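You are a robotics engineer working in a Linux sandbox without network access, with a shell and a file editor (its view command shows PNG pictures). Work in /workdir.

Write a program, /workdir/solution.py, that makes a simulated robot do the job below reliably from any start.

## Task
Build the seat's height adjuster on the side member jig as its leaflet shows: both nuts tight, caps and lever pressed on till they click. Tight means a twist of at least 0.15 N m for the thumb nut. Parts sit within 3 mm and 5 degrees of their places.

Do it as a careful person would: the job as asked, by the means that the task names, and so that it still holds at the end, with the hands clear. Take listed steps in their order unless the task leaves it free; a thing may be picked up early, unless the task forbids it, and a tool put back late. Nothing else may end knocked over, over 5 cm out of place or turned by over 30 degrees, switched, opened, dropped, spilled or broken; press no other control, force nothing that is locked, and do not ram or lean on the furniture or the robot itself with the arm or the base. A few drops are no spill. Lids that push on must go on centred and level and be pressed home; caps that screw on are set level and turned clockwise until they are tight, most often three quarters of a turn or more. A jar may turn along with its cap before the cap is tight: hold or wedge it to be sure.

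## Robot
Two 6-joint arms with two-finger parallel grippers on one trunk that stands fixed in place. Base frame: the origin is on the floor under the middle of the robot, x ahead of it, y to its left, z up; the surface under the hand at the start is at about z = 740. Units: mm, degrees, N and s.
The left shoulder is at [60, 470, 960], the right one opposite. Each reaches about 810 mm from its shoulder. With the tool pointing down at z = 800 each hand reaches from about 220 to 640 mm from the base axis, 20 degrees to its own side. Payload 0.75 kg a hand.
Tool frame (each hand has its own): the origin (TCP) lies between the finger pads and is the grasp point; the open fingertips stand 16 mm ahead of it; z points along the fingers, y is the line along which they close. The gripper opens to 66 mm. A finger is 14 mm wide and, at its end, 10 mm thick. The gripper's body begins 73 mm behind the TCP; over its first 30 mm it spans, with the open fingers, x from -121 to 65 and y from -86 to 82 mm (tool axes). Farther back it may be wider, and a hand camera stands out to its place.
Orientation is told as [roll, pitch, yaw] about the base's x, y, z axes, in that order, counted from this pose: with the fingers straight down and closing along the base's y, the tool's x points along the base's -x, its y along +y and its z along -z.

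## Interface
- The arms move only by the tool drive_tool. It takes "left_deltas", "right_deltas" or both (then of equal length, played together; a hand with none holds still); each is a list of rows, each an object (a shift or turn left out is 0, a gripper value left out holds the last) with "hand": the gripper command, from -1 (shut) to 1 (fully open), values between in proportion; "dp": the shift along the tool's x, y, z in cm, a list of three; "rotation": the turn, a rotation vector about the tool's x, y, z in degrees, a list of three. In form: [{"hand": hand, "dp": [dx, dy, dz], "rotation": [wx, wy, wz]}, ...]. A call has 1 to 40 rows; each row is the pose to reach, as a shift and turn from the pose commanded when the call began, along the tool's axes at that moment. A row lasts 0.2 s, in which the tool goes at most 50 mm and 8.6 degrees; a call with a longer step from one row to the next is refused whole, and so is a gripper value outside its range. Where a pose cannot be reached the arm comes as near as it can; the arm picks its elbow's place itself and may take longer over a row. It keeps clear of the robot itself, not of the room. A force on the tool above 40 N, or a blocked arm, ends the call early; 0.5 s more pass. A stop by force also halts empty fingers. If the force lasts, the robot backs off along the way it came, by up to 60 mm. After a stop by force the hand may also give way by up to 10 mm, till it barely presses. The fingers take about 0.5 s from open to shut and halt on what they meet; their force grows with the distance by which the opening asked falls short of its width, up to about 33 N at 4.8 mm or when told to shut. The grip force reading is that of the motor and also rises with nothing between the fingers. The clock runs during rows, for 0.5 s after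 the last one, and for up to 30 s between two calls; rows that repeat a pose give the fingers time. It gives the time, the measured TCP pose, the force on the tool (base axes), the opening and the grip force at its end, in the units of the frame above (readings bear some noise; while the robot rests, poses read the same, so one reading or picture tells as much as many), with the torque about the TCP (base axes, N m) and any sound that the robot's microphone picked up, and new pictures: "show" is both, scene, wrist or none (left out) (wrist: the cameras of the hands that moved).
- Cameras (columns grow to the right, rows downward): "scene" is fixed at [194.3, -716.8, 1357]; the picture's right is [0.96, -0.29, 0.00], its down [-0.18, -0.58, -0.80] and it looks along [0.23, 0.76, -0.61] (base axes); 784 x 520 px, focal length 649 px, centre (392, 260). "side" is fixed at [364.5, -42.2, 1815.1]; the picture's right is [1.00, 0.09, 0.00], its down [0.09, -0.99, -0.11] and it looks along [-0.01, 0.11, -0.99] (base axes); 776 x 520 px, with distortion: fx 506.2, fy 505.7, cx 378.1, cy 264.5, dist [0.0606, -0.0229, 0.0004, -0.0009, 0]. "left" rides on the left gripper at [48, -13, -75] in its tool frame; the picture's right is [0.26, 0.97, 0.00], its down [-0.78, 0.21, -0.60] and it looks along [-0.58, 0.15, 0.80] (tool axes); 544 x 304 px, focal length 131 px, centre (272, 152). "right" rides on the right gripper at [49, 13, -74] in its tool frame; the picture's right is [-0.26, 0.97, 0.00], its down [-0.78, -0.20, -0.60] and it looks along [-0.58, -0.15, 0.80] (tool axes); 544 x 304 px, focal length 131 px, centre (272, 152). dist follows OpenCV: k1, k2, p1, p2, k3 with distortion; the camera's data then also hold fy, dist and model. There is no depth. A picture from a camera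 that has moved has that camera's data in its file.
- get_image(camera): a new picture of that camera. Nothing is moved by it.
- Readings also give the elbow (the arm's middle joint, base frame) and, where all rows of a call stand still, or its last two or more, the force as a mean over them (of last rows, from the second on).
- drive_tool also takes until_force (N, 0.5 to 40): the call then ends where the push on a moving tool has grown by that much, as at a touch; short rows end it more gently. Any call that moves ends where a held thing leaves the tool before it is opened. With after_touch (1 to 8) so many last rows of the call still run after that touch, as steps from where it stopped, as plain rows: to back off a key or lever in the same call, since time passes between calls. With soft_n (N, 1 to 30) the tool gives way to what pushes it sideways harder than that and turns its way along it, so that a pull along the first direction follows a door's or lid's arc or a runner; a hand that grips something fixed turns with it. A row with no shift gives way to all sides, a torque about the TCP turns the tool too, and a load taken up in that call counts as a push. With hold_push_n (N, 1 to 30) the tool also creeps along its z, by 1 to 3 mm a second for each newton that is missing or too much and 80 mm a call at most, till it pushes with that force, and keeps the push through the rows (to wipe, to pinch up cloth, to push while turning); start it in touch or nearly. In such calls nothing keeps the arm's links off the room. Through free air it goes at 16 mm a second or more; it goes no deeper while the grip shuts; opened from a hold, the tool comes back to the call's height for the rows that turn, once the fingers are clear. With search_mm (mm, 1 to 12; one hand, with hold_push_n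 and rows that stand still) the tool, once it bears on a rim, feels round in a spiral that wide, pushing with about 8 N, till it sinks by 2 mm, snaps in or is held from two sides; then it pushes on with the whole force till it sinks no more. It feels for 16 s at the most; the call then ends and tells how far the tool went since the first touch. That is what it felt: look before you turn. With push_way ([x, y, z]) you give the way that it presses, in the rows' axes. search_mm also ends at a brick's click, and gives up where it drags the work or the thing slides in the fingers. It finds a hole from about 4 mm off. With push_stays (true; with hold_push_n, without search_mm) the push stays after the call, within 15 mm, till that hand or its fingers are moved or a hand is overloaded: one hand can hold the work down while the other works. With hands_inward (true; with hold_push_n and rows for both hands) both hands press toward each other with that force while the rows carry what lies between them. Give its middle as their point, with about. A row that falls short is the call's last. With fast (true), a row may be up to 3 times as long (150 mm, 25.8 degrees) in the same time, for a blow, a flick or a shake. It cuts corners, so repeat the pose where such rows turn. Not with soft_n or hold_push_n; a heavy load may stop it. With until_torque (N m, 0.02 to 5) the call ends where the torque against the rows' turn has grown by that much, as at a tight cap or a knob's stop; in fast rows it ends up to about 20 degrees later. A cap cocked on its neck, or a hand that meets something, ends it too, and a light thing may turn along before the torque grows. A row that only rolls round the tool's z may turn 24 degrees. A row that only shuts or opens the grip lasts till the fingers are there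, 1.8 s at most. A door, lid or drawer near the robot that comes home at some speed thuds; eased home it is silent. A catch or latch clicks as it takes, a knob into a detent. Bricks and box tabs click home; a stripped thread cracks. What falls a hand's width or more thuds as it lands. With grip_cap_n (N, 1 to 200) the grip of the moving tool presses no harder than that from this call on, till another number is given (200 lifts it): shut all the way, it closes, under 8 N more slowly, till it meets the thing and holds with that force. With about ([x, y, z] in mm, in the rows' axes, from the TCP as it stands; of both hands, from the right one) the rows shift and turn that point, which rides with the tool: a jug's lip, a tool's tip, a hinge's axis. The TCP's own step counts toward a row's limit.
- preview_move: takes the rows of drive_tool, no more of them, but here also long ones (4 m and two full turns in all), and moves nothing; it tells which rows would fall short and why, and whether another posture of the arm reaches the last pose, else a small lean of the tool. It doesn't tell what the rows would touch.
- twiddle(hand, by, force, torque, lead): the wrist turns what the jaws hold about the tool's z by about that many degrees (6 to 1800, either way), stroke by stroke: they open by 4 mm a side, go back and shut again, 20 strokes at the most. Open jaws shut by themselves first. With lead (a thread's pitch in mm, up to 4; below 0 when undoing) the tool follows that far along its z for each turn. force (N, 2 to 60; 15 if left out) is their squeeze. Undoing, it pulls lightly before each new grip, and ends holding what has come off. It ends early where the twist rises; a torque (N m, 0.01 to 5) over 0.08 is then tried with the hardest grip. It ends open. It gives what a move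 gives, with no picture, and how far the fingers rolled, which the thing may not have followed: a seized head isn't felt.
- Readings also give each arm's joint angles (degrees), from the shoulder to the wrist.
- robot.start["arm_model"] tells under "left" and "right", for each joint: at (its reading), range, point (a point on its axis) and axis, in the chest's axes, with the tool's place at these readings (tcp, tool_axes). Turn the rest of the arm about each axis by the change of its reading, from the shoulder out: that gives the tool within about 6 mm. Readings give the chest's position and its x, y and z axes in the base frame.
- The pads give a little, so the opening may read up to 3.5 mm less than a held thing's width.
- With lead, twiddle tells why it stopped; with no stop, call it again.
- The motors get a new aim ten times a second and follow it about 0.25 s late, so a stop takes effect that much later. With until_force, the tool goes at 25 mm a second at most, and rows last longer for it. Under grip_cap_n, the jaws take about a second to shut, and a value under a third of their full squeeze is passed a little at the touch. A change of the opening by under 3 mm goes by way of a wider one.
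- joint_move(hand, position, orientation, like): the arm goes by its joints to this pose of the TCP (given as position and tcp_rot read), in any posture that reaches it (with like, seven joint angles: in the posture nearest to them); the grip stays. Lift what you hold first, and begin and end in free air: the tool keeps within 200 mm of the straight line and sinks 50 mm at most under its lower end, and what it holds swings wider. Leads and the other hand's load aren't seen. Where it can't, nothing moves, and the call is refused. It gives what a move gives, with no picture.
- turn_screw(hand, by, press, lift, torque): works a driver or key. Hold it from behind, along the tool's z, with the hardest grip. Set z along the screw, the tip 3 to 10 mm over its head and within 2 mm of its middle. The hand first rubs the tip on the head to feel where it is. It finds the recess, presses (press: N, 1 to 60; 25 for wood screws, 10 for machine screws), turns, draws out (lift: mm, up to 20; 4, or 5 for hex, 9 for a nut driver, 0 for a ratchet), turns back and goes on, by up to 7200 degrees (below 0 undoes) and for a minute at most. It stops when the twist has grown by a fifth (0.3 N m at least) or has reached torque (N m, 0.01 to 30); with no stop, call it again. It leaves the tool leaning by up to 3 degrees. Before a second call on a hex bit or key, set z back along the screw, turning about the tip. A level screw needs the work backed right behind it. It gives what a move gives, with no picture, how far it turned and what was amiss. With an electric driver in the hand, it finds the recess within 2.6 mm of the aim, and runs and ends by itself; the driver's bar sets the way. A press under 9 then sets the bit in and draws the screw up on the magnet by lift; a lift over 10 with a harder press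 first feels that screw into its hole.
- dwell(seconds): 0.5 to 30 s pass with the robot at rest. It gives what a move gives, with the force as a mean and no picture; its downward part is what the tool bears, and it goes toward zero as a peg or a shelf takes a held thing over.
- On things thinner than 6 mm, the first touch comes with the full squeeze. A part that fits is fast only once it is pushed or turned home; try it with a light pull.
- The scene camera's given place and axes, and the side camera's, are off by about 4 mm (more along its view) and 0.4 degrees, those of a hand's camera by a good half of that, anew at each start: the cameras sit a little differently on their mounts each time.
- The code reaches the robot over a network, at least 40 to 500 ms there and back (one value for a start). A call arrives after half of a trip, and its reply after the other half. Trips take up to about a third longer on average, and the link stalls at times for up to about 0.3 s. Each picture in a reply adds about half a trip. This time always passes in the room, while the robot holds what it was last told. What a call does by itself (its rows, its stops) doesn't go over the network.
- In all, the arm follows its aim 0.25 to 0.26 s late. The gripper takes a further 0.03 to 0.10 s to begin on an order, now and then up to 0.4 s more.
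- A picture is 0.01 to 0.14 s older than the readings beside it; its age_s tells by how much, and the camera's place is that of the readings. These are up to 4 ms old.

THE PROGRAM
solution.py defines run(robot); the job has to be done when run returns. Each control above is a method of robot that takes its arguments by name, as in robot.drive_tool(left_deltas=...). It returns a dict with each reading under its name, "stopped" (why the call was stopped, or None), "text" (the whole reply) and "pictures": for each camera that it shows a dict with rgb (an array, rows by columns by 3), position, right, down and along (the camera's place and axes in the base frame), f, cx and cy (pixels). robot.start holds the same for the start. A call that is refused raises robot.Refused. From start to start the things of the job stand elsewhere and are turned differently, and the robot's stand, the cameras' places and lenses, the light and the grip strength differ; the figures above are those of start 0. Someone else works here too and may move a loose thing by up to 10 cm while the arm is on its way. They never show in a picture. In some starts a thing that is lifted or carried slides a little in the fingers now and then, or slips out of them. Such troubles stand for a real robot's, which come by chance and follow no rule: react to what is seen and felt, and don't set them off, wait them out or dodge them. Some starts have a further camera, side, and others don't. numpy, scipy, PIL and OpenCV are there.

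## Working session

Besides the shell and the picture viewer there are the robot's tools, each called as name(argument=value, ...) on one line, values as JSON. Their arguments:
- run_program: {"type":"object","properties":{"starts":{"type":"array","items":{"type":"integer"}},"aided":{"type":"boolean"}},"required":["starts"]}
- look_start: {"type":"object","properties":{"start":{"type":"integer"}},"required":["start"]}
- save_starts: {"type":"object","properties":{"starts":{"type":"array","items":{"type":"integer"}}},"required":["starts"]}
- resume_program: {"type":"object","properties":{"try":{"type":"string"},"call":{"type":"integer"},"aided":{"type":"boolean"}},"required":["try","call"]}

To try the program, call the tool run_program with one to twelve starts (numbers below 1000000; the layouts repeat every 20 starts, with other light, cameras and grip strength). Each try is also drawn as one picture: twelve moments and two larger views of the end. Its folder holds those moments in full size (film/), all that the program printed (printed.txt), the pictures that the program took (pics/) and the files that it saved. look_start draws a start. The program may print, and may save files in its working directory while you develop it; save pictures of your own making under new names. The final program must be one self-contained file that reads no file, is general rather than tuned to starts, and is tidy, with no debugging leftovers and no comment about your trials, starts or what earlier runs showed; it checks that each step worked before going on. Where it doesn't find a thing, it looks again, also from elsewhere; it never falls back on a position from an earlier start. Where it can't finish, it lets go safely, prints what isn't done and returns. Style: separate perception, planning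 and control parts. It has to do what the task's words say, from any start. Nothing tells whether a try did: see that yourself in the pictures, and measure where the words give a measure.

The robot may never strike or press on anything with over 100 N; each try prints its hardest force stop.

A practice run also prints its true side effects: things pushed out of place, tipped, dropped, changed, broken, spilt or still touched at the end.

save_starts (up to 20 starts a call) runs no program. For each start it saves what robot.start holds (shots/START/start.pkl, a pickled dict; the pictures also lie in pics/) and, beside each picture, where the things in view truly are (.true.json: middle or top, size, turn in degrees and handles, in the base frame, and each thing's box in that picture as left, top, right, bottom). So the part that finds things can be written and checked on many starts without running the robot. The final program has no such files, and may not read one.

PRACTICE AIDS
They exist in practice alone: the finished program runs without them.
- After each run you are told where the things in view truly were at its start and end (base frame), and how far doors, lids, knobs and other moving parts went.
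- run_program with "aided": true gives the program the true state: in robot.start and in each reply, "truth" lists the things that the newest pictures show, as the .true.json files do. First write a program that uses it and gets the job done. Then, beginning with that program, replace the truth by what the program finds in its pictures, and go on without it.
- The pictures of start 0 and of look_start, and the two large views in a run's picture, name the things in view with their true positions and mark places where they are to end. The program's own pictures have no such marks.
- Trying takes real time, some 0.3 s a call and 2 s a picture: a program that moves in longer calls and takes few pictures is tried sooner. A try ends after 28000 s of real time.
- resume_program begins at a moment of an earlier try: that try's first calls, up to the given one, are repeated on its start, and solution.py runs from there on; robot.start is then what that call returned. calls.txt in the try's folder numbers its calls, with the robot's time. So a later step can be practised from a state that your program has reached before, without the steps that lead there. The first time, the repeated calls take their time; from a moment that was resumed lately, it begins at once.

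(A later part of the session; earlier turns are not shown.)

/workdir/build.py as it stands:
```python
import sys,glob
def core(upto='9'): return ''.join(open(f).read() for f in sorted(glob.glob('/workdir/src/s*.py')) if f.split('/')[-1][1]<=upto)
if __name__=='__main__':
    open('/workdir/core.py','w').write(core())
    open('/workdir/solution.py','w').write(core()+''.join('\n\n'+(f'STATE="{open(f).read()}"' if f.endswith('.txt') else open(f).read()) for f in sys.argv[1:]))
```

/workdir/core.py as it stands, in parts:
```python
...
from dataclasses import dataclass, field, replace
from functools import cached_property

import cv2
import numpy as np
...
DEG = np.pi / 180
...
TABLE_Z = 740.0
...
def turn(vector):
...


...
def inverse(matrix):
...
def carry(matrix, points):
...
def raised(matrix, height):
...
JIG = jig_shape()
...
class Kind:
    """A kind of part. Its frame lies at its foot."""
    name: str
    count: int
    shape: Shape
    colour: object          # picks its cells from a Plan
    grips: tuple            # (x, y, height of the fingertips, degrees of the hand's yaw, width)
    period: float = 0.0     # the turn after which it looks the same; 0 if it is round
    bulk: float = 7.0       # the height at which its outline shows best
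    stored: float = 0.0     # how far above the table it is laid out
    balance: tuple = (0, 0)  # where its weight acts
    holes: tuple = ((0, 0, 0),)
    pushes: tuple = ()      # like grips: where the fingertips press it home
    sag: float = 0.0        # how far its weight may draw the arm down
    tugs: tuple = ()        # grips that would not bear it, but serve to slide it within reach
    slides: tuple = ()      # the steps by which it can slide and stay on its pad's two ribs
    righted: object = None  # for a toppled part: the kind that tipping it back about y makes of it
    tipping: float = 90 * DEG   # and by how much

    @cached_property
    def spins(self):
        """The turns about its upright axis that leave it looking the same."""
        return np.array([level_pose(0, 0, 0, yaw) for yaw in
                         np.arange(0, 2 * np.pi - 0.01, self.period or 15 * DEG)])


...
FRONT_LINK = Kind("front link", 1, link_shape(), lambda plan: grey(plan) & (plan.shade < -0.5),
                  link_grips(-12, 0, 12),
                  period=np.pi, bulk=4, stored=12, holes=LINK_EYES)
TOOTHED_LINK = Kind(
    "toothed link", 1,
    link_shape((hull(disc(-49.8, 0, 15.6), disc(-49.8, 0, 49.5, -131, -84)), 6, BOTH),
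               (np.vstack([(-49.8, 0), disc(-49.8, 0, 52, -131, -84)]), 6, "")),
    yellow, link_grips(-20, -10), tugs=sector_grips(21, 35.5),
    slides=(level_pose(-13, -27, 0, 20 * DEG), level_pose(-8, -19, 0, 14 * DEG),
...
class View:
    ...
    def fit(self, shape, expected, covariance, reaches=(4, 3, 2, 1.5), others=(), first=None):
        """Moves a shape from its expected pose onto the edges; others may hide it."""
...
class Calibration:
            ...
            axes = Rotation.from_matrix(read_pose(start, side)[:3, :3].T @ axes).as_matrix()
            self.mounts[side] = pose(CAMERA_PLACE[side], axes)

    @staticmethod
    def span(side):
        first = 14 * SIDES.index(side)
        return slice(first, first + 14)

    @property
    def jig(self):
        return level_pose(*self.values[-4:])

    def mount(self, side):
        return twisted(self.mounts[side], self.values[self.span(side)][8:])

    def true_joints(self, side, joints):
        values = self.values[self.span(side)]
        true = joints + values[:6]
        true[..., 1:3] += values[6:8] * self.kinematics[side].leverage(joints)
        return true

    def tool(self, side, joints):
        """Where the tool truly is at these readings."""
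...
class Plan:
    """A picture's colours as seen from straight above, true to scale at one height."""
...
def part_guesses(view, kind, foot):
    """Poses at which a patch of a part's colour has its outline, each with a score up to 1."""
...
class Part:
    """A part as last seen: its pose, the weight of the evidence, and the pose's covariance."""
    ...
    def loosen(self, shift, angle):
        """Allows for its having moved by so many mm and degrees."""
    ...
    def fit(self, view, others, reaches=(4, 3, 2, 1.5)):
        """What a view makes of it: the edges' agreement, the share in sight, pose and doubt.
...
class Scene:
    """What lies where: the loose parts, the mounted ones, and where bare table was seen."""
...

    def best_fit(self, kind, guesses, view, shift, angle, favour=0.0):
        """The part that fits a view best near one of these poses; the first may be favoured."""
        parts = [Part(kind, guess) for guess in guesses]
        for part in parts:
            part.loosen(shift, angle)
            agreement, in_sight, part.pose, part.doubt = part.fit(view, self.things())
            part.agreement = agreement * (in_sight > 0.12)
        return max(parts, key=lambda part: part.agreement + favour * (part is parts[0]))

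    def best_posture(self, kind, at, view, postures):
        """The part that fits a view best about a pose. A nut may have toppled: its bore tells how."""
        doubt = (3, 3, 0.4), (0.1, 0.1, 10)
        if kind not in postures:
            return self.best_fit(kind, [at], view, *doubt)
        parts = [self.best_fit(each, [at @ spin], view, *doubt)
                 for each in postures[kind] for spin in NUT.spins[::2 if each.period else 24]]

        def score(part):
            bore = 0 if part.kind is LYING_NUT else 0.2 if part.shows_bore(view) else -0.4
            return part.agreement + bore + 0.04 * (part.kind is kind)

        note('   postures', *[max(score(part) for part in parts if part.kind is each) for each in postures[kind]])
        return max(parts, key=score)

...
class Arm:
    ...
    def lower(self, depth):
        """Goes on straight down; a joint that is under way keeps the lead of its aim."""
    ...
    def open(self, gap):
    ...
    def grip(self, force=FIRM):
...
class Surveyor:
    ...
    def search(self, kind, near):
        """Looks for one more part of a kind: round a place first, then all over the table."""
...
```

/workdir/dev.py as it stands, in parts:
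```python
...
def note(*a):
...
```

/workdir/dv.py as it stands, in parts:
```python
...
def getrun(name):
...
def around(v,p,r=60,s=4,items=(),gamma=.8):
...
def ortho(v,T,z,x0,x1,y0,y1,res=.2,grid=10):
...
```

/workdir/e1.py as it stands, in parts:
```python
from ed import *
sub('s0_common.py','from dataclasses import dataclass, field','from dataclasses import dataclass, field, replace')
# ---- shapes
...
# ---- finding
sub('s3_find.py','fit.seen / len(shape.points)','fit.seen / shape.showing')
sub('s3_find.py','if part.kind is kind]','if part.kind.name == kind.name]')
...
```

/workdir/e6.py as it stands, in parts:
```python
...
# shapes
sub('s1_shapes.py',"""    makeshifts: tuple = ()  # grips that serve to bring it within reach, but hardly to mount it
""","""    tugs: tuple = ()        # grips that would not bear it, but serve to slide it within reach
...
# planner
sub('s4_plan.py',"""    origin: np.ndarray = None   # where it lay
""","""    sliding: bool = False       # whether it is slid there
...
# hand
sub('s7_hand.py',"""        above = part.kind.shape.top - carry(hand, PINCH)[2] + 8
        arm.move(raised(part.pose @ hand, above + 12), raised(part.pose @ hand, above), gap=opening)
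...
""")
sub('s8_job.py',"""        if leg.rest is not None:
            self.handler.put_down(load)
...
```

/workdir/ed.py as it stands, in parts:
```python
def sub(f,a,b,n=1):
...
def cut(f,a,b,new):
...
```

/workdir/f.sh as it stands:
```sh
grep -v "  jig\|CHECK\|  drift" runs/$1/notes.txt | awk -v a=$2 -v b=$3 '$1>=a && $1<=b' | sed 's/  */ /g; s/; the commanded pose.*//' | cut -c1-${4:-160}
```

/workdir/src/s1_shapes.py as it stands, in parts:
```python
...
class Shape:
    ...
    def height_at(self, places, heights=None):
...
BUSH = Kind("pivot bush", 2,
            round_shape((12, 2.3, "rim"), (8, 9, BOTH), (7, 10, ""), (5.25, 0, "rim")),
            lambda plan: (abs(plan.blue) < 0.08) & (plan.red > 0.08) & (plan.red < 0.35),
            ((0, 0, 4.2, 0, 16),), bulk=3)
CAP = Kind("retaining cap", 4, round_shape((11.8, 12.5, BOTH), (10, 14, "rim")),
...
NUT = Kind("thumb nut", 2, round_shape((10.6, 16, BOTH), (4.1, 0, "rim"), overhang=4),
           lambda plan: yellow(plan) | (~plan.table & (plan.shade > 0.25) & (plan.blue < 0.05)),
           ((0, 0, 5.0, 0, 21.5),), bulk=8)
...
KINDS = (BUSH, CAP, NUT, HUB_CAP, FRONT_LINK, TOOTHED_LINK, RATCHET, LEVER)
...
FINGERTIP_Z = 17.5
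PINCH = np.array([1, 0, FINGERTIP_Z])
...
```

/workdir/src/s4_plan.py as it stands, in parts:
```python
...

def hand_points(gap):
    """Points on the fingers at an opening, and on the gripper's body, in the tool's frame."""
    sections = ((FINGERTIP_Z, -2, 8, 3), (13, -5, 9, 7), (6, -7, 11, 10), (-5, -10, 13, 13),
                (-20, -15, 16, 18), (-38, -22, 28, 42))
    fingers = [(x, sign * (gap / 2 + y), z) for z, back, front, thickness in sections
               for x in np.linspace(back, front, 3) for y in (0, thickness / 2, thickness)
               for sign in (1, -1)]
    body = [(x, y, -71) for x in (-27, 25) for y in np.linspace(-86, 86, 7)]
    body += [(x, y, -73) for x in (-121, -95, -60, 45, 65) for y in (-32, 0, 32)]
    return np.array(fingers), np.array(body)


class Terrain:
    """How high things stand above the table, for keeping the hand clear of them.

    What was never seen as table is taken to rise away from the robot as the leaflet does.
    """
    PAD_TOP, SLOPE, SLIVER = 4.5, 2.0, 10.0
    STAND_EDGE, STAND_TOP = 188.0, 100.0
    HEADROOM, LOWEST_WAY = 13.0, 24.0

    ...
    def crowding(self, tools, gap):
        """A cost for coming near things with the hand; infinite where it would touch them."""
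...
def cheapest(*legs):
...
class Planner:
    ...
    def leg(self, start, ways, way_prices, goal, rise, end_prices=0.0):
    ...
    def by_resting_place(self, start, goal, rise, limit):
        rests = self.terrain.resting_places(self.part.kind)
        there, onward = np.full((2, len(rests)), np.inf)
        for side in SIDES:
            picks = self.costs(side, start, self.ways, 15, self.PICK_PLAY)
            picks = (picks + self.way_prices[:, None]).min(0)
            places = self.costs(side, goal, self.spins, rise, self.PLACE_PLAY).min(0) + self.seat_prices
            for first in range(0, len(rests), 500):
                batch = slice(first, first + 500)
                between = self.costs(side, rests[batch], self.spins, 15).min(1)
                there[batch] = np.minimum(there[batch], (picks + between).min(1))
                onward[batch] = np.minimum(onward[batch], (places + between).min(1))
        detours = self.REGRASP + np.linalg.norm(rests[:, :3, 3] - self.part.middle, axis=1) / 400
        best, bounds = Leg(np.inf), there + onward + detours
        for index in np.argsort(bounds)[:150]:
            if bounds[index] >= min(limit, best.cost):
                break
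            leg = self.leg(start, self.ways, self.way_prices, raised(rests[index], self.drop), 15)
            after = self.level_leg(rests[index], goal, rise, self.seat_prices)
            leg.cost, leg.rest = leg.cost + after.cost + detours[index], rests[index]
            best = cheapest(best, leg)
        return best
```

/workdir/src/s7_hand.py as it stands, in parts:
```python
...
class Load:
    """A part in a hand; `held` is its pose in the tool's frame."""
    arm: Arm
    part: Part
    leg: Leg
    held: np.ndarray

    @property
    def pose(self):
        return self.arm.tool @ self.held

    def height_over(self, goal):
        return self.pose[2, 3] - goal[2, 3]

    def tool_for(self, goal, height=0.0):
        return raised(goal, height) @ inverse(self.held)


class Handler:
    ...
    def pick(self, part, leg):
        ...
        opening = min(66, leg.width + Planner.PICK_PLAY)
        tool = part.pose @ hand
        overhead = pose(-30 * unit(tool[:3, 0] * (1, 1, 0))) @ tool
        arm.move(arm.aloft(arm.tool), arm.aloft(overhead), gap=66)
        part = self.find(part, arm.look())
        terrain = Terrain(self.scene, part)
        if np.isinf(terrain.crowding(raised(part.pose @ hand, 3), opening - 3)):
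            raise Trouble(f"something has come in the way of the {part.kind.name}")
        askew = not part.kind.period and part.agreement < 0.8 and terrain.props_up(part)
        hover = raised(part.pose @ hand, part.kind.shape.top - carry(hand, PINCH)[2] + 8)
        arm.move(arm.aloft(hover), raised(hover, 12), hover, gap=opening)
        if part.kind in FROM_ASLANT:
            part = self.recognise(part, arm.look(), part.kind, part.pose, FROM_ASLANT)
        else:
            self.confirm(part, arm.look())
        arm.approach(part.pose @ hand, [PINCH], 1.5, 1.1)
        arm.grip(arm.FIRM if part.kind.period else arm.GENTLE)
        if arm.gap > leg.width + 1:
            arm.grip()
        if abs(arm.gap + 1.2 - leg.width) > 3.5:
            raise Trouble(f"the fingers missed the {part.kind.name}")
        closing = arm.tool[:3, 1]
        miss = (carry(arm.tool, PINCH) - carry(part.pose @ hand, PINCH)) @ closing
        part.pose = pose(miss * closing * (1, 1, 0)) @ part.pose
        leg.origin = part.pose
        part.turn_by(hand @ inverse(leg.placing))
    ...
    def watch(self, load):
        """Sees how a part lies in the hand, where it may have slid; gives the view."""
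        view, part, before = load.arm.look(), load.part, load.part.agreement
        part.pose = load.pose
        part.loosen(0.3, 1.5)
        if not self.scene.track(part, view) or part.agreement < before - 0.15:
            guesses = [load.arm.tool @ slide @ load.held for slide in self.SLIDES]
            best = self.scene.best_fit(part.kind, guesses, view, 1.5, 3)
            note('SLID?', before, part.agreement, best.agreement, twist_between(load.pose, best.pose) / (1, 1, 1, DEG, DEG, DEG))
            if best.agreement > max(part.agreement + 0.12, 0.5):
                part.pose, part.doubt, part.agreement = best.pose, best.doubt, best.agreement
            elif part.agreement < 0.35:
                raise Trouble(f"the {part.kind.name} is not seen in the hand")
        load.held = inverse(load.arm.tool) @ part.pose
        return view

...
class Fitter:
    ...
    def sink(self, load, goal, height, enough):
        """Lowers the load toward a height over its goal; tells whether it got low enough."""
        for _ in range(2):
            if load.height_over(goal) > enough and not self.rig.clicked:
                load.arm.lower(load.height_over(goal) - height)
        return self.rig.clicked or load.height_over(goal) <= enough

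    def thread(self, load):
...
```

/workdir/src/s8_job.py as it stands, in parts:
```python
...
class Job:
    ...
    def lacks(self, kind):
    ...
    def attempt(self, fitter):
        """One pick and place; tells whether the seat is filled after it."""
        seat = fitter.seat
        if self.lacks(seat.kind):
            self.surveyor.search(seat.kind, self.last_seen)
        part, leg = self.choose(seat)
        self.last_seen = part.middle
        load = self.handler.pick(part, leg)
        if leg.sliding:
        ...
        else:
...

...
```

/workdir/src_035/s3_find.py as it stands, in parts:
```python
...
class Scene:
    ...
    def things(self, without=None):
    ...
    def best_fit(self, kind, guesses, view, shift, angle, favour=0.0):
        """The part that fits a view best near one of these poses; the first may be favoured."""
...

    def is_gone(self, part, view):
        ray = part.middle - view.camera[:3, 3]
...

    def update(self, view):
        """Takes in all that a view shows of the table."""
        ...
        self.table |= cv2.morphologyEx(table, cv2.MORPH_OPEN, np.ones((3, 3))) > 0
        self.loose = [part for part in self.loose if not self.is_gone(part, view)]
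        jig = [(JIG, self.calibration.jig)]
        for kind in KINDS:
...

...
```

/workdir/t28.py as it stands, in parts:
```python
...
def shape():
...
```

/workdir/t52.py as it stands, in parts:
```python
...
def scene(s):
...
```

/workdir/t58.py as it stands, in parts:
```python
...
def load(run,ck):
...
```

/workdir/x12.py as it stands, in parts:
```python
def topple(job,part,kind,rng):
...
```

View /workdir/v/a.png

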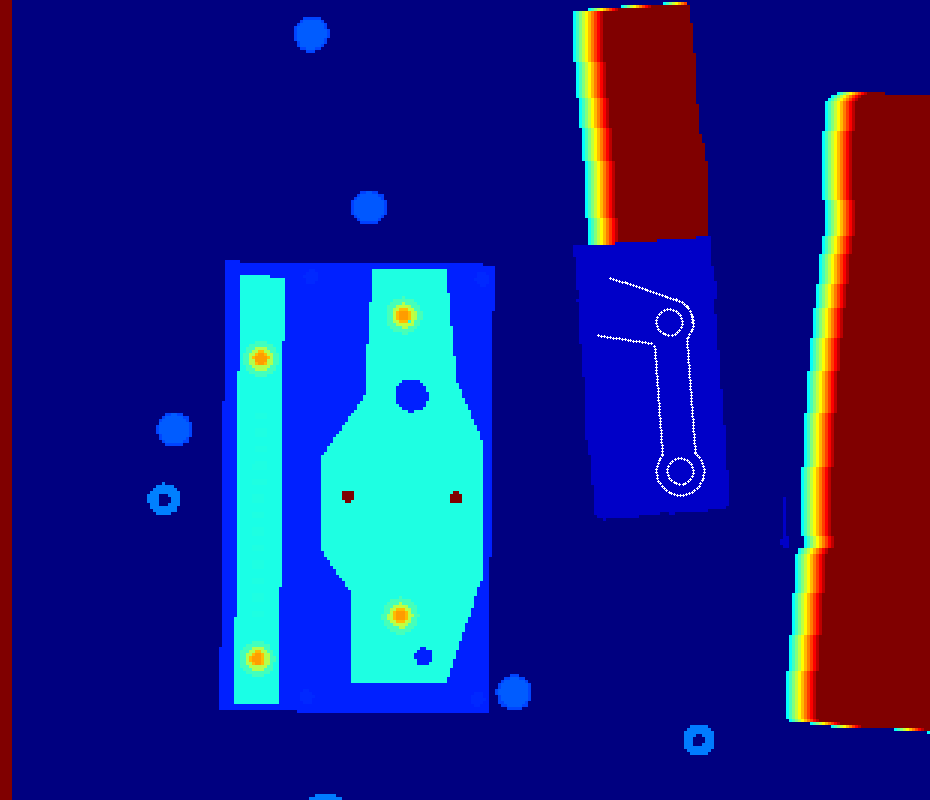

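```bash
cd /workdir && cat > t59.py <<'EOF'
from dv import *
d,C,V=getrun(sys.argv[1]);k=FRONT_LINK;ims=[];P=np.array([597,259,755.])
for i,v in list(V.items())[:9]:
    g=part_guesses(v,k,TABLE_Z+12);o=[]
    for s,at in g:
        p=Part(k,at);p.loosen((4,4,.6),(.1,.1,5));a,sight,T,_=p.fit(v,[(JIG,C.jig)]);o.append((round(s,2),round(a,2),round(sight,2),T[:2,3].round()))
    pl=Plan(v,756,(590,604,220,300),2.);print(i,o,'colour',np.median(pl.shade).round(2),np.median(pl.red).round(2),np.median(pl.blue).round(2),pl.valid.mean().round(2),pl.slant.mean().round(2))
    ims.append(ortho(v,np.eye(4),756,480,720,130,380,.8,1000))
cv2.imwrite('v/a.png',np.vstack([np.hstack(ims[1:5]),np.hstack(ims[5:9])]))
EOF
python3 t59.py 036_start418; sh f.sh 036_start416 95 330 150 | grep -v "  track\|approach [1-9]" | head -70
```

```text
4 [(np.float32(0.82), np.float64(0.97), 0.08, array([351.,  23.])), (np.float32(0.68), np.float64(0.87), 0.09, array([352.,  84.])), (np.float32(0.67), np.float64(1.0), 0.07, array([351.,   2.]))] colour -1.24 0.16 0.16 1.0 1.13
6 [(np.float32(0.61), np.float64(0.83), 0.07, array([353.,  79.])), (np.float32(0.59), np.float64(0.85), 0.08, array([352.,  22.])), (np.float32(0.59), np.float64(0.83), 0.08, array([353.,  60.]))] colour -1.23 0.14 0.08 0.29 1.29
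8 [(np.float32(0.77), np.float64(0.93), 0.08, array([352.,  17.])), (np.float32(0.66), np.float64(0.93), 0.08, array([352.,  -1.])), (np.float32(0.65), np.float64(0.94), 0.05, array([353.,  37.]))] colour 0.0 0.0 0.0 0.0 1.74
10 [(np.float32(0.61), np.float64(0.46), 0.14, array([355., -57.])), (np.float32(0.6), np.float64(0.95), 0.06, array([351., -38.])), (np.float32(0.57), np.float64(1.0), 0.06, array([352., -11.]))] colour -1.09 0.15 0.18 0.71 1.88
12 [(np.float32(0.76), np.float64(0.6), 0.79, array([595., 252.])), (np.float32(0.68), np.float64(0.39), 0.1, array([354.,  87.])), (np.float32(0.61), np.float64(0.4), 0.79, array([595., 231.]))] colour -1.17 0.17 0.18 1.0 1.76
14 [(np.float32(0.81), np.float64(0.75), 0.08, array([351., -36.])), (np.float32(0.77), np.float64(0.7), 0.08, array([351., -16.])), (np.float32(0.76), np.float64(0.68), 0.08, array([352.,  11.]))] colour -1.14 0.16 0.15 1.0 1.44
16 [(np.float32(0.75), np.float64(0.49), 0.16, array([351.,  84.])), (np.float32(0.74), np.float64(0.55), 0.12, array([350.,  19.])), (np.float32(0.68), np.float64(0.54), 0.79, array([594., 255.]))] colour -1.14 0.16 0.16 1.0 1.28
18 [(np.float32(0.63), np.float64(0.77), 0.65, array([594., 255.])), (np.float32(0.51), np.float64(0.46), 0.66, array([594., 271.])), (np.float32(0.45), np.float64(0.37), 0.71, array([593., 294.]))] colour -1.34 0.15 0.16 0.69 0.47
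20 [(np.float32(0.79), np.float64(0.65), 0.78, array([595., 255.])), (np.float32(0.6), np.float64(0.41), 0.79, array([594., 277.])), (np.float32(0.55), np.float64(0.39), 0.78, array([599., 232.]))] colour -1.3 0.15 0.18 1.0 0.88
95 toothed link left cost 14.53 tilt 24.0 True [564.56 94.26 752.23] w 22.0 False 
97 track 96 toothed link True 0.89 0.48 [-0.18 -0.82 0.02] [-0. -0. 1.23] z 12.25 gap 66.2
99 track 98 toothed link True 0.78 0.74 [ 0.2 -0.02 -0.17] [ 0.05 0.03 -0.09] z 12.08 gap 36.9
101 approach 0 [ 0.12 -0.1 0.12] 0.16
103 track 102 toothed link True 0.83 0.53 [ 0.62 0.15 -0.15] [ 0.96 -0.17 -0.27] z 11.93 gap 21.5
103 route [576. 109. 27.] [508. 60. 80.] [457. 33. 80.] [450. 29. 75.]
105 track 104 toothed link True 0.83 0.53 [ 0.16 -0.06 -0.03] [ 0.55 -0.1 0. ] z 36.25 gap 21.5
109 toothed link left cost 13.95 tilt 18.0 True [430.64 25.53 766. ] w 22.0 False 
111 track 110 toothed link True 0.72 0.54 [-0.97 0.2 0.07] [ 0.01 -0.05 -0.29] z 26.07 gap 66.0
113 track 112 toothed link True 0.81 0.66 [ 0.33 -0.02 0.06] [ 0.02 -0.1 0.23] z 26.13 gap 37.2
115 approach 0 [ 0.12 -0.38 0.2 ] 0.39
117 track 116 toothed link True 0.86 0.54 [0.37 0.19 0.01] [ 2.02 -0.03 0.02] z 26.14 gap 21.5
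117 route [451. 30. 65.] [450. 30. 66.]
119 track 118 toothed link True 0.83 0.55 [ 0.04 -0.08 0.06] [ 0.04 0.08 -0.03] z 36.47 gap 21.5
123 toothed link right cost 5.53 tilt 18.0 False [430.08 25.59 766. ] w 22.0 False 
130 track 129 toothed link True 0.96 0.5 [-2.8 0.81 -0.08] [-0.04 -0.04 -0.1 ] z 25.92 gap 66.3
130 TROUBLE something has come in the way of the toothed link 264.7
132 toothed link left cost 13.9 tilt 18.0 True [431.62 28.11 765.93] w 22.0 False 
135 track 134 toothed link True 0.72 0.56 [ 1.69 -0.87 0.21] [ 0.02 -0.07 0.05] z 26.13 gap 65.6
137 track 136 toothed link True 0.78 0.75 [0.61 0.06 0.53] [ 0.07 -0.04 0.11] z 26.66 gap 37.2
139 approach 0 [-0.86 0.06 -0.38] 0.86
141 track 140 toothed link True 0.82 0.5 [ 0.28 -0. -0.45] [ 1.88 0.09 -0.14] z 26.21 gap 21.5
141 route [451. 30. 65.] [450. 30. 65.]
143 track 142 toothed link True 0.86 0.54 [ 0.12 -0.04 -0.17] [ 0.58 0.12 -0.01] z 33.9 gap 21.5
147 toothed link left cost 13.95 tilt 18.0 True [430.64 25.1 766. ] w 22.0 False 
149 track 148 toothed link True 0.71 0.55 [-0.6 -0.26 0. ] [ 0.02 -0.02 -0.24] z 26.0 gap 66.0
151 track 150 toothed link True 0.79 0.74 [0.48 0.47 0.62] [ 0.05 -0.03 0.24] z 26.62 gap 36.9
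153 approach 0 [ 0.86 -1.08 1.51] 1.39
157 track 156 toothed link True 0.82 0.5 [ 0.16 0.12 -0.36] [1.99 0.09 0.01] z 26.25 gap 21.4
157 route [451. 30. 65.] [450. 30. 65.]
159 track 158 toothed link True 0.8 0.53 [ 0.23 0.06 -0.27] [ 0.38 -0.14 0. ] z 35.98 gap 21.4
163 toothed link left cost 13.93 tilt 18.0 True [431.54 26.37 766. ] w 22.0 False 
165 track 164 toothed link True 0.73 0.56 [-0.77 0.01 0.25] [ 0.02 -0.04 -0.4 ] z 26.25 gap 65.8
167 track 166 toothed link True 0.81 0.71 [0.42 0.04 0.18] [ 0.03 -0.04 0.12] z 26.43 gap 36.7
169 approach 0 [-0.04 -0.8 0.22] 0.8
171 track 170 toothed link True 0.82 0.48 [ 0.29 0.18 -0.32] [ 1.98 0.19 -0.04] z 26.11 gap 21.3
171 route [452. 31. 65.] [450. 31. 63.]
173 track 172 toothed link True 0.81 0.52 [ 0.17 -0.02 -0.12] [ 0.12 -0.24 -0.01] z 37.43 gap 21.3
177 toothed link right cost 6.7 tilt 16.0 False [430.33 26.45 766. ] w 22.0 False 
180 track 179 toothed link True 0.93 0.76 [-0.17 1.2 0.04] [-0.01 -0. -0.01] z 26.04 gap 66.3
182 track 181 toothed link True 0.93 0.74 [-0.18 0.2 0.03] [-0.01 -0.04 -0.06] z 26.06 gap 37.3
184 approach 0 [-0.63 -1.81 -6.09] 1.92
202 TROUBLE the right hand did not get to its place 375.4
204 toothed link right cost 8.02 tilt 12.0 False [431.79 26.45 766.06] w 22.0 False 
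207 track 206 toothed link True 0.93 0.65 [-1.06 -0.31 0.23] [-0.06 0.06 0.04] z 26.29 gap 65.8
212 track 211 toothed link True 0.97 0.6 [ 0.92 0.2 -0.18] [-0.07 0.01 -0.03] z 26.12 gap 37.0
214 approach 0 [-2.2 -0.94 -8.23] 2.4
214 TROUBLE the right hand did not get to its place 401.7
216 toothed link right cost 8.02 tilt 12.0 False [431.72 26.61 766.16] w 22.0 False 
218 track 217 toothed link True 0.93 0.65 [-1.14 -0.17 0.29] [-0.06 0.05 -0.03] z 26.4 gap 66.0
224 track 223 toothed link True 0.98 0.6 [ 1.08 0.16 -0.4 ] [-0.07 0. 0.05] z 26.0 gap 36.8
226 approach 0 [-2.55 -0.6 -8.56] 2.62
226 TROUBLE the right hand did not get to its place 419.7
228 toothed link left cost 15.5 tilt 12.0 True [431.72 26.67 766.1 ] w 22.0 False 
231 track 230 toothed link True 0.72 0.6 [-0.14 -0.39 0.11] [ 0.03 -0.07 -0.09] z 26.11 gap 66.2
233 track 232 toothed link True 0.69 0.75 [ 0.32 -0.27 0.24] [ 0. -0.05 0.06] z 26.35 gap 36.8
235 approach 0 [ 0.27 -1.1 0.47] 1.13
237 track 236 toothed link True 0.82 0.5 [ 0.24 0.21 -0.32] [ 2.3 -0.28 -0.02] z 26.03 gap 21.8
237 route [451. 32. 65.] [450. 31. 66.]
239 track 238 toothed link True 0.81 0.58 [ 0.01 -0.11 0.02] [ 0.36 0.23 -0.06] z 35.94 gap 21.8
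243 toothed link left cost 15.42 tilt 12.0 True [430.8 25.88 766. ] w 22.0 False 
245 track 244 toothed link True 0.75 0.59 [-0.69 0.21 -0.03] [ 0.01 -0.01 -0.1 ] z 25.97 gap 66.0
247 track 246 toothed link True 0.74 0.74 [ 0.2 -0.11 0.29] [-0.01 -0.02 0.16] z 26.26 gap 37.2
249 approach 0 [ 0.78 -0.2 0.79] 0.81
251 track 250 toothed link True 0.85 0.53 [-0.03 0.27 -0.25] [ 1.57 -0.32 0.14] z 26.01 gap 21.5
251 route [452. 31. 65.] [450. 30. 66.]
252 TROUBLE the left arm was stopped: stopped in row 9 (left hand): the held thing left the tool
265 toothed link right cost 5.11 tilt 24.0 False [421.48 30.22 766.09] w 22.0 False 
270 track 269 toothed link True 0.96 0.46 [-0.14 0.09 -0.14] [-0.06 -0.04 0.24] z 25.96 gap 65.3
273 track 272 toothed link True 0.97 0.55 [0.65 0.58 0.09] [-0.03 0.04 0.13] z 26.05 gap 37.7
```

View /workdir/v/a.png

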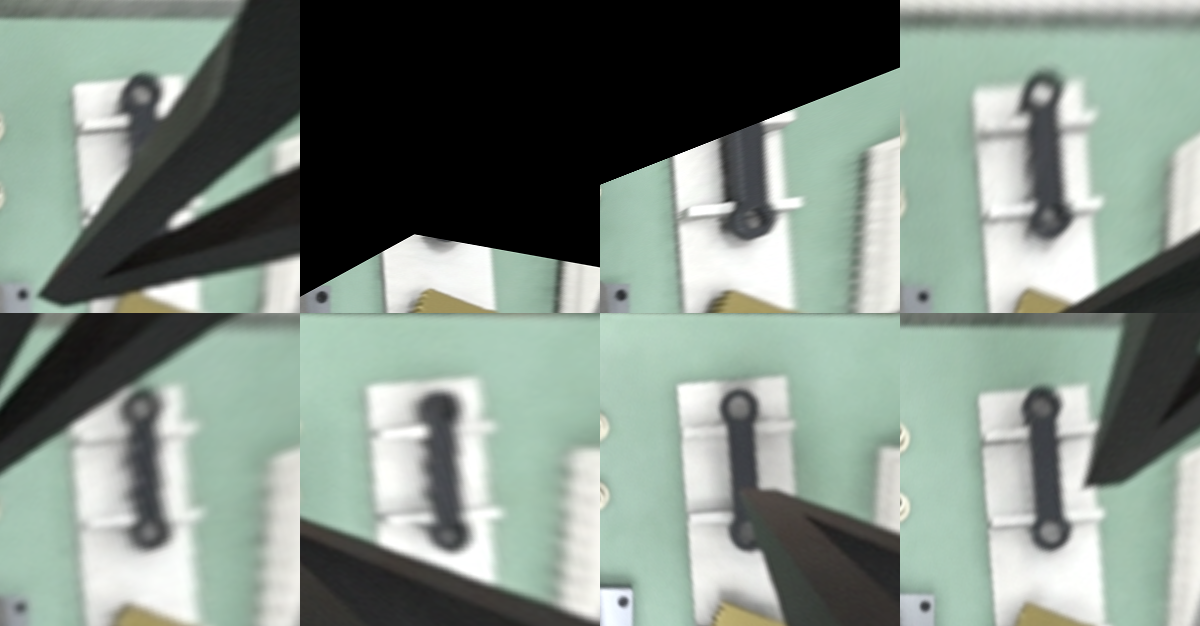

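```bash
cd /workdir && python3 t18.py 036_start416 176 226 90; python3 t47.py 036_start416 180 186 | cut -c1-250;  python3 t47.py 036_start416 207 215 | cut -c1-250; python3 t47.py 036_start416 250 254 | cut -c1-250
```

```text
jig [415.03  10.57 740.13]
180 drive_tool right 7 pinch [451.  31. 779.] z [ 0.07  0.26 -0.96] x [0.25 0.93 0.27] q [ 51.  71.  33.   5.  58. 154.] F [0.4, -0.8, 3.4] [-0.22, 0.06, 0.0] gap 37.3 None None
182 joint_move right 0 pinch [452.  33. 776.] z [ 0.07  0.26 -0.96] x [0.25 0.93 0.27] q [ 51.  72.  32.   5.  59. 154.] F [-13.4, -15.4, 3.0] [-0.1, -0.03, 0.04] gap 37.3 None None
183 joint_move right 0 pinch [453.  34. 774.] z [ 0.07  0.27 -0.96] x [0.24 0.93 0.28] q [ 51.  72.  33.   5.  58. 154.] F [0.9, 0.0, 8.5] [-0.35, 0.0, -0.07] gap 36.9 None None
184 joint_move right 0 pinch [452.  34. 774.] z [ 0.08  0.27 -0.96] x [0.25 0.93 0.28] q [ 51.  72.  33.   5.  58. 154.] F [14.6, 19.9, -4.4] [-0.27, 0.11, 0.1] gap 37.1 None None
185 joint_move right 0 pinch [453.  34. 774.] z [ 0.08  0.28 -0.96] x [0.25 0.93 0.29] q [ 51.  72.  34.   5.  57. 154.] F [-0.6, 0.8, 11.0] [-0.38, -0.13, -0.12] gap 36.6 None None
jig [415.03  10.57 740.13]
207 drive_tool right 7 pinch [450.  23. 779.] z [ 0.05  0.2  -0.98] x [-0.25 -0.95 -0.2 ] q [ 51.  74.  26.   3.  66. -24.] F [0.2, -0.3, 3.1] [-0.21, 0.08, 0.02] gap 37.0 None None
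208 dwell right 0 pinch [450.  23. 779.] z [ 0.05  0.2  -0.98] x [-0.25 -0.95 -0.2 ] q [ 51.  74.  27.   3.  66. -24.] F [0.0, -1.8, 2.8] [-0.19, 0.09, -0.03] gap 37.0 None None
209 dwell right 0 pinch [450.  23. 778.] z [ 0.05  0.2  -0.98] x [-0.25 -0.95 -0.2 ] q [ 51.  74.  27.   3.  66. -24.] F [-1.6, -1.9, 2.6] [-0.18, 0.08, 0.0] gap 37.0 None None
210 dwell right 0 pinch [450.  23. 778.] z [ 0.05  0.2  -0.98] x [-0.25 -0.95 -0.2 ] q [ 51.  74.  26.   3.  66. -24.] F [-0.4, -0.4, 3.6] [-0.18, 0.09, -0.04] gap 37.0 None None
212 joint_move right 0 pinch [450.  24. 777.] z [ 0.05  0.2  -0.98] x [-0.25 -0.95 -0.21] q [ 51.  74.  27.   3.  65. -24.] F [16.4, 20.2, -1.8] [-0.23, 0.07, 0.01] gap 37.3 None None
213 joint_move right 0 pinch [452.  25. 777.] z [ 0.06  0.21 -0.98] x [-0.26 -0.94 -0.22] q [ 51.  74.  27.   3.  64. -24.] F [6.8, 9.1, 14.7] [-0.41, -0.24, -0.29] gap 36.3 None None
214 drive_tool right 1 pinch [451.  26. 777.] z [ 0.06  0.21 -0.98] x [-0.26 -0.94 -0.22] q [ 51.  74.  27.   3.  64. -24.] F [-0.5, 0.9, 12.6] [-0.38, -0.17, -0.24] gap 44.8 None None
jig [415.03  10.57 740.13]
251 drive_tool left 9 pinch [449.  32. 780.] z [-0.08 -0.18 -0.98] x [ 0.25  0.95 -0.2 ] q [-44.  68.  39. -14.  69.  64.] F [0.8, 0.1, -0.8] [-0.17, -0.08, 0.07] gap 0.0 stopped in row 9 (left hand): the held thing left the tool;  None
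252 drive_tool left 1 pinch [449.  32. 781.] z [-0.08 -0.19 -0.98] x [ 0.25  0.95 -0.2 ] q [-43.  68.  39. -14.  69.  64.] F [-10.2, 8.3, -0.3] [-0.08, -0.27, 0.02] gap 7.9 None None
253 drive_tool left 7 pinch [450.  32. 829.] z [-0.08 -0.18 -0.98] x [ 0.24  0.95 -0.19] q [-44.  64.  36. -13.  75.  62.] F [-1.1, 1.7, -5.8] [-0.2, -0.16, 0.05] gap 7.9 None None
```

View /workdir/v/a.png

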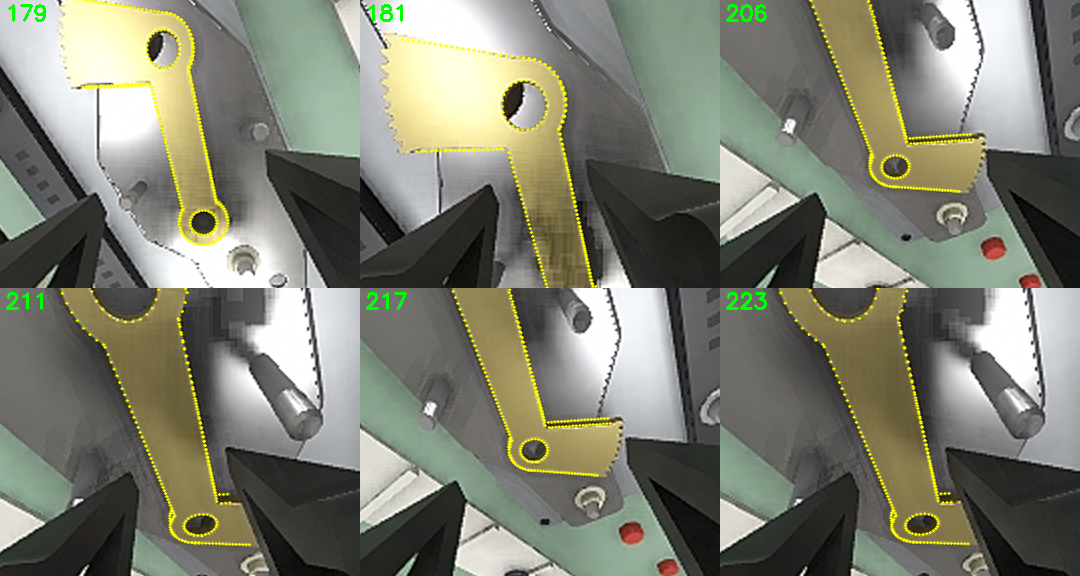

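```bash
cd /workdir && cat > e7.py <<'EOF'
from ed import *
# fingers
cut('s4_plan.py','def hand_points(gap):','class Terrain','''def hand_points(gap):
    """Points on the fingers' ends at an opening, and on the rest of the hand, in the tool's frame."""
    def fingers(*sections):
        return [(x, sign * (gap / 2 + y), z) for z, back, front, thickness in sections
                for x in np.linspace(back, front, 3) for y in (0, thickness / 2, thickness)
                for sign in (1, -1)]

    ends = fingers((FINGERTIP_Z, -2, 8, 3), (13, -5, 9, 7), (6, -7, 11, 10), (-3, -10, 13, 13))
    body = fingers((-11, -12, 14, 16), (-20, -15, 16, 18), (-38, -22, 28, 42))
    body += [(x, y, -71) for x in (-27, 25) for y in np.linspace(-86, 86, 7)]
    body += [(x, y, -73) for x in (-121, -95, -60, 45, 65) for y in (-32, 0, 32)]
    return np.array(ends), np.array(body)


''')
cut('s4_plan.py',"        detours = self.REGRASP","        best, bounds","""        moves = np.linalg.norm((rests - start) @ (30, 0, 0, 1), axis=1)
        detours = self.REGRASP + np.where(moves > 8, moves / 400, np.inf)
""")
cut('s4_plan.py',"            leg.cost, leg.rest = leg.cost + after.cost",None,"""            cramped = self.terrain.crowding(rests[index] @ after.picking, after.width + self.PICK_PLAY)
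            leg.cost, leg.rest = leg.cost + after.cost + 2 * cramped + detours[index], rests[index]
            best = cheapest(best, leg)
        return best
""")
# gone
cut('s3_find.py','    def is_gone(self','    def update(self','''    def review(self, part, view):
        """Doubts a part whose edges a near view does not show; forgets it if its colour is gone too."""
        ray, (x, y, z) = part.middle - view.camera[:3, 3], part.middle
        if np.linalg.norm(ray) > 340 or np.hypot(*ray[:2]) > -1.2 * ray[2]:
            return
        trial = Part(part.kind, part.pose)
        trial.loosen((2.5, 2.5, 0.6), (0.1, 0.1, 2))
        agreement, in_sight, _, _ = trial.fit(view, self.things(part))
        if in_sight > 0.5 and agreement < 0.45:
            part.weight = min(part.weight, 0.15)
            plan = Plan(view, z + part.kind.bulk, (x - 80, x + 80, y - 80, y + 80), 2.0)
            local = (plan.places - part.pose[:2, 3]) @ part.pose[:2, :2]
            inside = plan.valid & (part.kind.shape.height_at(local) > 0)
            note('   review', part.kind.name, agreement, (part.kind.colour(plan) & inside).sum() / inside.sum())
            if (part.kind.colour(plan) & inside).sum() < 0.5 * inside.sum():
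                self.loose.remove(part)

''')
sub('s3_find.py',"""        self.loose = [part for part in self.loose if not self.is_gone(part, view)]
""","""        for part in list(self.loose):
            self.review(part, view)
""")
# bush depth
sub('s1_shapes.py',"((0, 0, 4.2, 0, 16),)","((0, 0, 5.2, 0, 16),)")
sub('s7_hand.py',"""        arm.grip(arm.FIRM if part.kind.period else arm.GENTLE)
""","""        if part.kind is BUSH:       # the fingertips find their depth on its flange
            arm.open(leg.width + 4)
            arm.lower(2.5)
            note('flange', (carry(arm.tool, PINCH) - carry(part.pose @ hand, PINCH)), arm.gap, arm.force)
        arm.grip(arm.FIRM if part.kind.period else arm.GENTLE)
""")
sub('s7_hand.py',"askew = not part.kind.period and part.agreement","askew = part.kind is NUT and part.agreement")
# slides in the fingers
sub('s7_hand.py',"""    held: np.ndarray

""","""    held: np.ndarray
    pushed: bool = False    # against something, so that it may have slid up between the fingers

""")
sub('s7_hand.py',"""            guesses = [load.arm.tool @ slide @ load.held for slide in self.SLIDES]
            best = self.scene.best_fit(part.kind, guesses, view, 1.5, 3)
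""","""            highest = np.inf if load.pushed else load.pose[2, 3] + 1.5
            guesses = [load.arm.tool @ slide @ load.held for slide in self.SLIDES]
            best = self.scene.best_fit(part.kind, [at for at in guesses if at[2, 3] < highest],
                                       view, 1.5, 3)
""")
sub('s7_hand.py',"if best.agreement > max(part.agreement + 0.12, 0.5):","if best.agreement > max(part.agreement + 0.12, 0.5) and best.pose[2, 3] < highest:")
sub('s7_hand.py',"""                load.arm.lower(load.height_over(goal) - height)
""","""                load.arm.lower(load.height_over(goal) - height)
                load.pushed = True
""")
sub('s8_job.py',"""        if self.lacks(seat.kind):
            self.surveyor.search(seat.kind, self.last_seen)
""","""        for kind in KINDS if self.failures > 2 else (seat.kind,):
            if self.lacks(kind):
                self.surveyor.search(kind, self.last_seen)
""")
EOF
python3 e7.py && python3 t54.py 0 1 2 3 5 14 15 16 18 19
```

```text
0 direct 11.4 : l c11.4 tilt 24/24 span 548 rest z26 | r c2.7 tilt 9/9 span 572  | 14s
1 direct 20.4 : l c15.8 tilt 18/18 span 565 SLIDE [-13. -27.] | l c11.9 tilt 24/24 span 565 rest z26 | l c2.3 tilt 8/8 span 534  | 13s
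2 direct 12.9 : l c12.9 tilt 24/24 span 569 rest z26 | r c3.0 tilt 9/9 span 576  | 11s
3 direct inf : l c21.1 tilt 30/30 span 560 SLIDE [-13. -27.] | l c16.0 tilt 30/30 span 575 rest z26 | r c4.3 tilt 18/18 span 577  | 11s
5 direct 13.7 : l c13.2 tilt 12/12 span 546 SLIDE [-13. -27.] | l c10.2 tilt 18/18 span 539 rest z26 | r c2.4 tilt 9/9 span 569  | 12s
14 direct 29.3 : l c24.2 tilt 24/24 span 563 SLIDE [-13. -27.] | l c19.7 tilt 35/35 span 553 rest z26 | r c3.4 tilt 9/9 span 579  | 12s
15 direct inf : l c25.0 tilt 30/30 span 559 SLIDE [-13. -27.] | l c20.0 tilt 35/35 span 569 rest z26 | r c3.0 tilt 9/9 span 575  | 11s
16 direct 22.5 : l c22.5 tilt 40/40 span 583 rest z26 | r c2.9 tilt 9/9 span 574  | 11s
18 direct 26.6 : l c23.0 tilt 24/24 span 564 SLIDE [-13. -27.] | l c18.5 tilt 35/35 span 547 rest z26 | r c2.2 tilt 9/9 span 567  | 12s
19 direct 21.6 : l c16.8 tilt 24/24 span 571 SLIDE [  0. -38.] | r c12.1 tilt 18/22 span 588  | 10s
```

```bash
cd /workdir && cat > t60.py <<'EOF'
import glob,sys,re,collections
N=collections.Counter();D=collections.defaultdict(list)
for f in sorted(glob.glob('runs/02[4-9]*')+glob.glob('runs/03*')+glob.glob('runs/04*')):
    try: L=open(f+'/notes.txt').read().split('\n')
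    except: continue
    key=None
    for i,l in enumerate(L):
        if ' cost ' in l:
            w=re.search(r' w ([\d.]+)',l);key=(l.split()[1],w and w.group(1));new=True
        if ' route ' in l and key and new: N[key]+=1;new=False
        if 'left the tool' in l and key and 'TROUBLE' in l:
            prev=[m for m in L[:i] if not m.split()[1] in('drift',)][-1].split()[1]
            D[key].append(f[5:8]+'_'+f[14:]+':'+prev[:3])
for k in sorted(N,key=str): print(k,N[k],len(D[k]),D[k])
EOF
python3 t60.py
```

```text
('bush', '16.0') 51 0 []
('bush', None) 48 0 []
('cap', '24.0') 38 0 []
('cap', None) 91 0 []
('front', '22.0') 18 0 []
('front', None) 22 0 []
('hub', '26.0') 9 0 []
('hub', None) 16 2 ['024_318:dow', '024_318:dow']
('lever', '19.0') 13 0 []
('lever', '37.6') 1 0 []
('lever', None) 19 0 []
('nut', '21.5') 25 1 ['034_413:rou']
('nut', None) 43 5 ['024_315:tra', '024_318:ret', '025_326:rou', '025_336:rou', '029_313:rou']
('ratchet', '53.0') 11 2 ['034_400:rou', '034_400:rou']
('ratchet', '8.0') 3 0 []
('ratchet', None) 23 1 ['029_321:rou']
('toothed', '22.0') 32 3 ['036_415:app', '036_416:rou', '036_419:rou']
('toothed', '35.5') 17 8 ['034_403:rou', '034_403:rou', '034_403:rou', '034_406:rou', '034_415:rou', '034_415:rou', '034_415:rou', '034_415:rou']
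('toothed', None) 26 4 ['025_324:rou', '029_310:rou', '029_315:rou', '029_319:rou']
```

```bash
cd /workdir && cat > e8.py <<'EOF'
from ed import *
sub('s1_shapes.py',"""    @cached_property
    def spins(self):""",'''    @property
    def large(self):
        """Whether it can lie askew across other things, rather than topple."""
        return self.shape.radius > 30

    @cached_property
    def spins(self):''')
sub('s3_find.py',"""    def best_fit(self, kind, guesses, view, shift, angle, favour=0.0):""","""    def best_fit(self, kind, guesses, view, shift, angle, favour=0.0, reaches=(4, 3, 2, 1.5)):""")
sub('s3_find.py',"part.fit(view, self.things())\n","part.fit(view, self.things(), reaches)\n")
sub('s3_find.py',"""    def best_posture(self""",'''    def best_slope(self, kind, at, view):
        """The large part that fits a view best about a pose, however it is propped up."""
        middle = pose(np.r_[kind.shape.middle, 0])
        guesses = [raised(at, rise) @ middle @ pose(axes=turn((x * DEG, y * DEG, 0))) @ inverse(middle)
                   for x, y, rise in product((0, -20, 20), (0, -12, 12), (0, 9))]
        part = self.best_fit(kind, guesses, view, 5, 8, reaches=(10, 8, 6, 4, 3, 2, 1.5))
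        note('   slope', part.agreement, part.pose[:3, 3], part.pose[2, :2] / DEG)
        return part

    def best_posture(self''')
sub('s0_common.py',"from functools import cached_property\n","from functools import cached_property\nfrom itertools import product\n")
EOF
python3 e8.py; cat > t61.py <<'EOF'
from dv import *
import core,time
core.note=lambda *a:None
run=sys.argv[1];d,C,V=getrun(run);lo,hi=int(sys.argv[2]),int(sys.argv[3]);k=TOOTHED_LINK;S=Scene(C);ims=[]
for i,v in V.items():
    if not lo<=i<=hi: continue
    out=[];t0=time.time()
    for foot in TABLE_Z+np.array([0,12,26]):
        for s,g in part_guesses(v,k,foot):
            if np.linalg.norm(g[:3,3]-v.camera[:3,3])<260:
                a=S.best_fit(k,[g],v,(3,3,.4),(.1,.1,10));b=S.best_slope(k,g,v);out.append((b.agreement,int(foot-740),s,a.agreement,b))
    if out:
        print(i,'%.1fs'%(time.time()-t0),*['| f%d s%.2f level %.2f slope %.2f %s %s'%(f,s,a,b,p.pose[:3,3].round(),(p.pose[2,:2]/DEG).round()) for b,f,s,a,p in out])
        p=max(out,key=lambda o:o[0])[-1]
        if len(ims)<6:
            im=around(v,p.middle,80,2,[(k.shape,inverse(v.camera)@p.pose)]);ims.append(cv2.resize(im,(400,300)));cv2.putText(ims[-1],str(i),(5,20),0,.7,(0,255,0),2)
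ims+=[0*ims[0]]*(6-len(ims));cv2.imwrite('v/a.png',np.vstack([np.hstack(ims[:3]),np.hstack(ims[3:])]))
EOF
python3 t61.py 034_start403 184 225 | cut -c1-260; sh nt.sh 034_start406 140 | grep "TROUBLE\|cost" | sed -n 4,16p;  sh nt.sh 034_start415 140 | grep "TROUBLE\|cost" | sed -n 3,24p
```

```text
184 2.9s | f12 s0.56 level 0.57 slope 0.89 [523. -21. 757.] [  5. -19.] | f26 s0.50 level 0.52 slope 0.88 [522. -21. 759.] [  5. -19.]
188 3.5s | f12 s0.59 level 0.36 slope 0.89 [523. -20. 756.] [  5. -18.] | f26 s0.59 level 0.46 slope 0.88 [523. -20. 757.] [  5. -18.]
190 6.9s | f12 s0.77 level 0.48 slope 0.96 [525. -21. 754.] [  5. -17.] | f12 s0.49 level 0.37 slope 0.55 [528.  -5. 749.] [ -7. -10.] | f12 s0.48 level 0.33 slope 0.52 [539. -53. 724.] [ 6. 14.] | f26 s0.74 level 0.42 slope 0.96 [525. -21. 754.] [  5. -18.]
192 6.6s | f12 s0.79 level 0.46 slope 0.93 [525. -21. 754.] [  5. -17.] | f12 s0.50 level 0.37 slope 0.51 [527.  -9. 750.] [ 17. -12.] | f12 s0.49 level 0.37 slope 0.57 [538. -52. 726.] [ 4. 12.] | f26 s0.74 level 0.51 slope 0.95 [525. -20. 755.] [  5. -18.]
200 7.2s | f12 s0.53 level 0.33 slope 0.46 [527.  -3. 760.] [-1. 14.] | f26 s0.78 level 0.50 slope 0.87 [524. -20. 754.] [  5. -16.] | f26 s0.47 level 0.30 slope 0.57 [525. -20. 753.] [-9. 11.] | f26 s0.45 level 0.17 slope 0.46 [524.  -2. 756.] [ -2. -14.]
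209 3.3s | f26 s0.57 level 0.57 slope 0.94 [523. -22. 758.] [  5. -19.] | f26 s0.50 level 0.27 slope 0.56 [525. -20. 753.] [43.  5.]
212 4.8s | f0 s0.47 level 0.37 slope 0.45 [526. -62. 741.] [12. -1.] | f12 s0.52 level 0.56 slope 0.67 [526. -35. 746.] [-2. -1.] | f12 s0.47 level 0.51 slope 0.67 [525. -29. 752.] [-1. 12.]
214 2.1s | f12 s0.57 level 0.44 slope 0.74 [523. -21. 755.] [  4. -17.]
219 8.5s | f12 s0.67 level 0.70 slope 0.95 [524. -20. 756.] [  5. -17.] | f12 s0.56 level 0.48 slope 0.74 [525. -20. 754.] [-4. 17.] | f12 s0.48 level 0.55 slope 0.80 [536. -16. 739.] [  4. -13.] | f26 s0.61 level 0.60 slope 0.95 [523. -19. 756.] [  5. -17.] |
222 1.9s | f12 s0.48 level 0.59 slope 0.80 [526. -32. 747.] [ 4. -2.]
81 bush on the front pivot left cost 2.11 tilt 0.0 False [509.09 398.82 739.89] w 16.0 False
90 TROUBLE the pivot bush is not where it was 201.5
94 bush on the front pivot left cost 2.37 tilt 0.0 False [509.25 404.26 740.06] w 16.0 False
121 toothed link left cost 9.51 tilt 15.0 True [558.19 88.32 752.09] w 35.5 False
130 TROUBLE the left arm was stopped: the held thing left the tool 282.1
187 toothed link left cost 12.94 tilt 18.0 True [475.93 41.29 740.2 ] w 22.0 False
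191 TROUBLE the toothed link is not where it was 478.8
247 toothed link right cost 9.45 tilt 35.0 False [475.26 44.44 751.88] w 22.0 False
250 TROUBLE the toothed link is not where it was 680.2
307 toothed link right cost 12.48 tilt 35.0 False [476.25 40.97 740.31] w 22.0 False
310 TROUBLE the toothed link is not where it was 881.9
71 TROUBLE the pivot bush is not where it was 156.2
75 bush on the front pivot left cost 0.36 tilt 0.0 False [327.19 224.69 740.01] w 16.0 False
93 toothed link left cost 12.37 tilt 35.0 True [599.39 39.11 751.93] w 35.5 False
108 TROUBLE the left arm was stopped: the held thing left the tool 216.9
113 toothed link left cost 11.57 tilt 24.0 True [548.04 18.44 751.94] w 35.5 False
122 TROUBLE the left arm was stopped: the held thing left the tool 244.0
133 toothed link right cost 23.0 tilt 44.14 True [517.13 22.32 751.68] w 22.0 False
136 TROUBLE the toothed link is not where it was 284.1
147 toothed link left cost 23.78 tilt 35.2 True [517.5 23.02 751.95] w 22.0 False
156 TROUBLE the fingers missed the toothed link 340.1
158 toothed link right cost 20.16 tilt 40.0 True [518.65 22.67 751.54] w 22.0 False
161 TROUBLE the toothed link is not where it was 359.3
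166 toothed link left cost 20.04 tilt 10.64 True [525.18 17.38 752.02] w 35.5 False
176 TROUBLE the left arm was stopped: the held thing left the tool 394.2
181 toothed link left cost 14.54 tilt 9.0 True [525.25 42.66 752.02] w 35.5 False
190 TROUBLE the left arm was stopped: the held thing left the tool 419.6
247 toothed link left cost 13.74 tilt 18.0 True [478.64 82.44 766.03] w 35.5 False
251 TROUBLE the toothed link is not where it was 612.4
271 toothed link left cost 12.33 tilt 12.0 True [477.19 81.89 766.03] w 35.5 False
275 TROUBLE the toothed link is not where it was 689.8
331 toothed link left cost 15.0 tilt 30.0 True [476.65 83.33 774.24] w 35.5 False
333 TROUBLE the toothed link is not where it was 878.8
```

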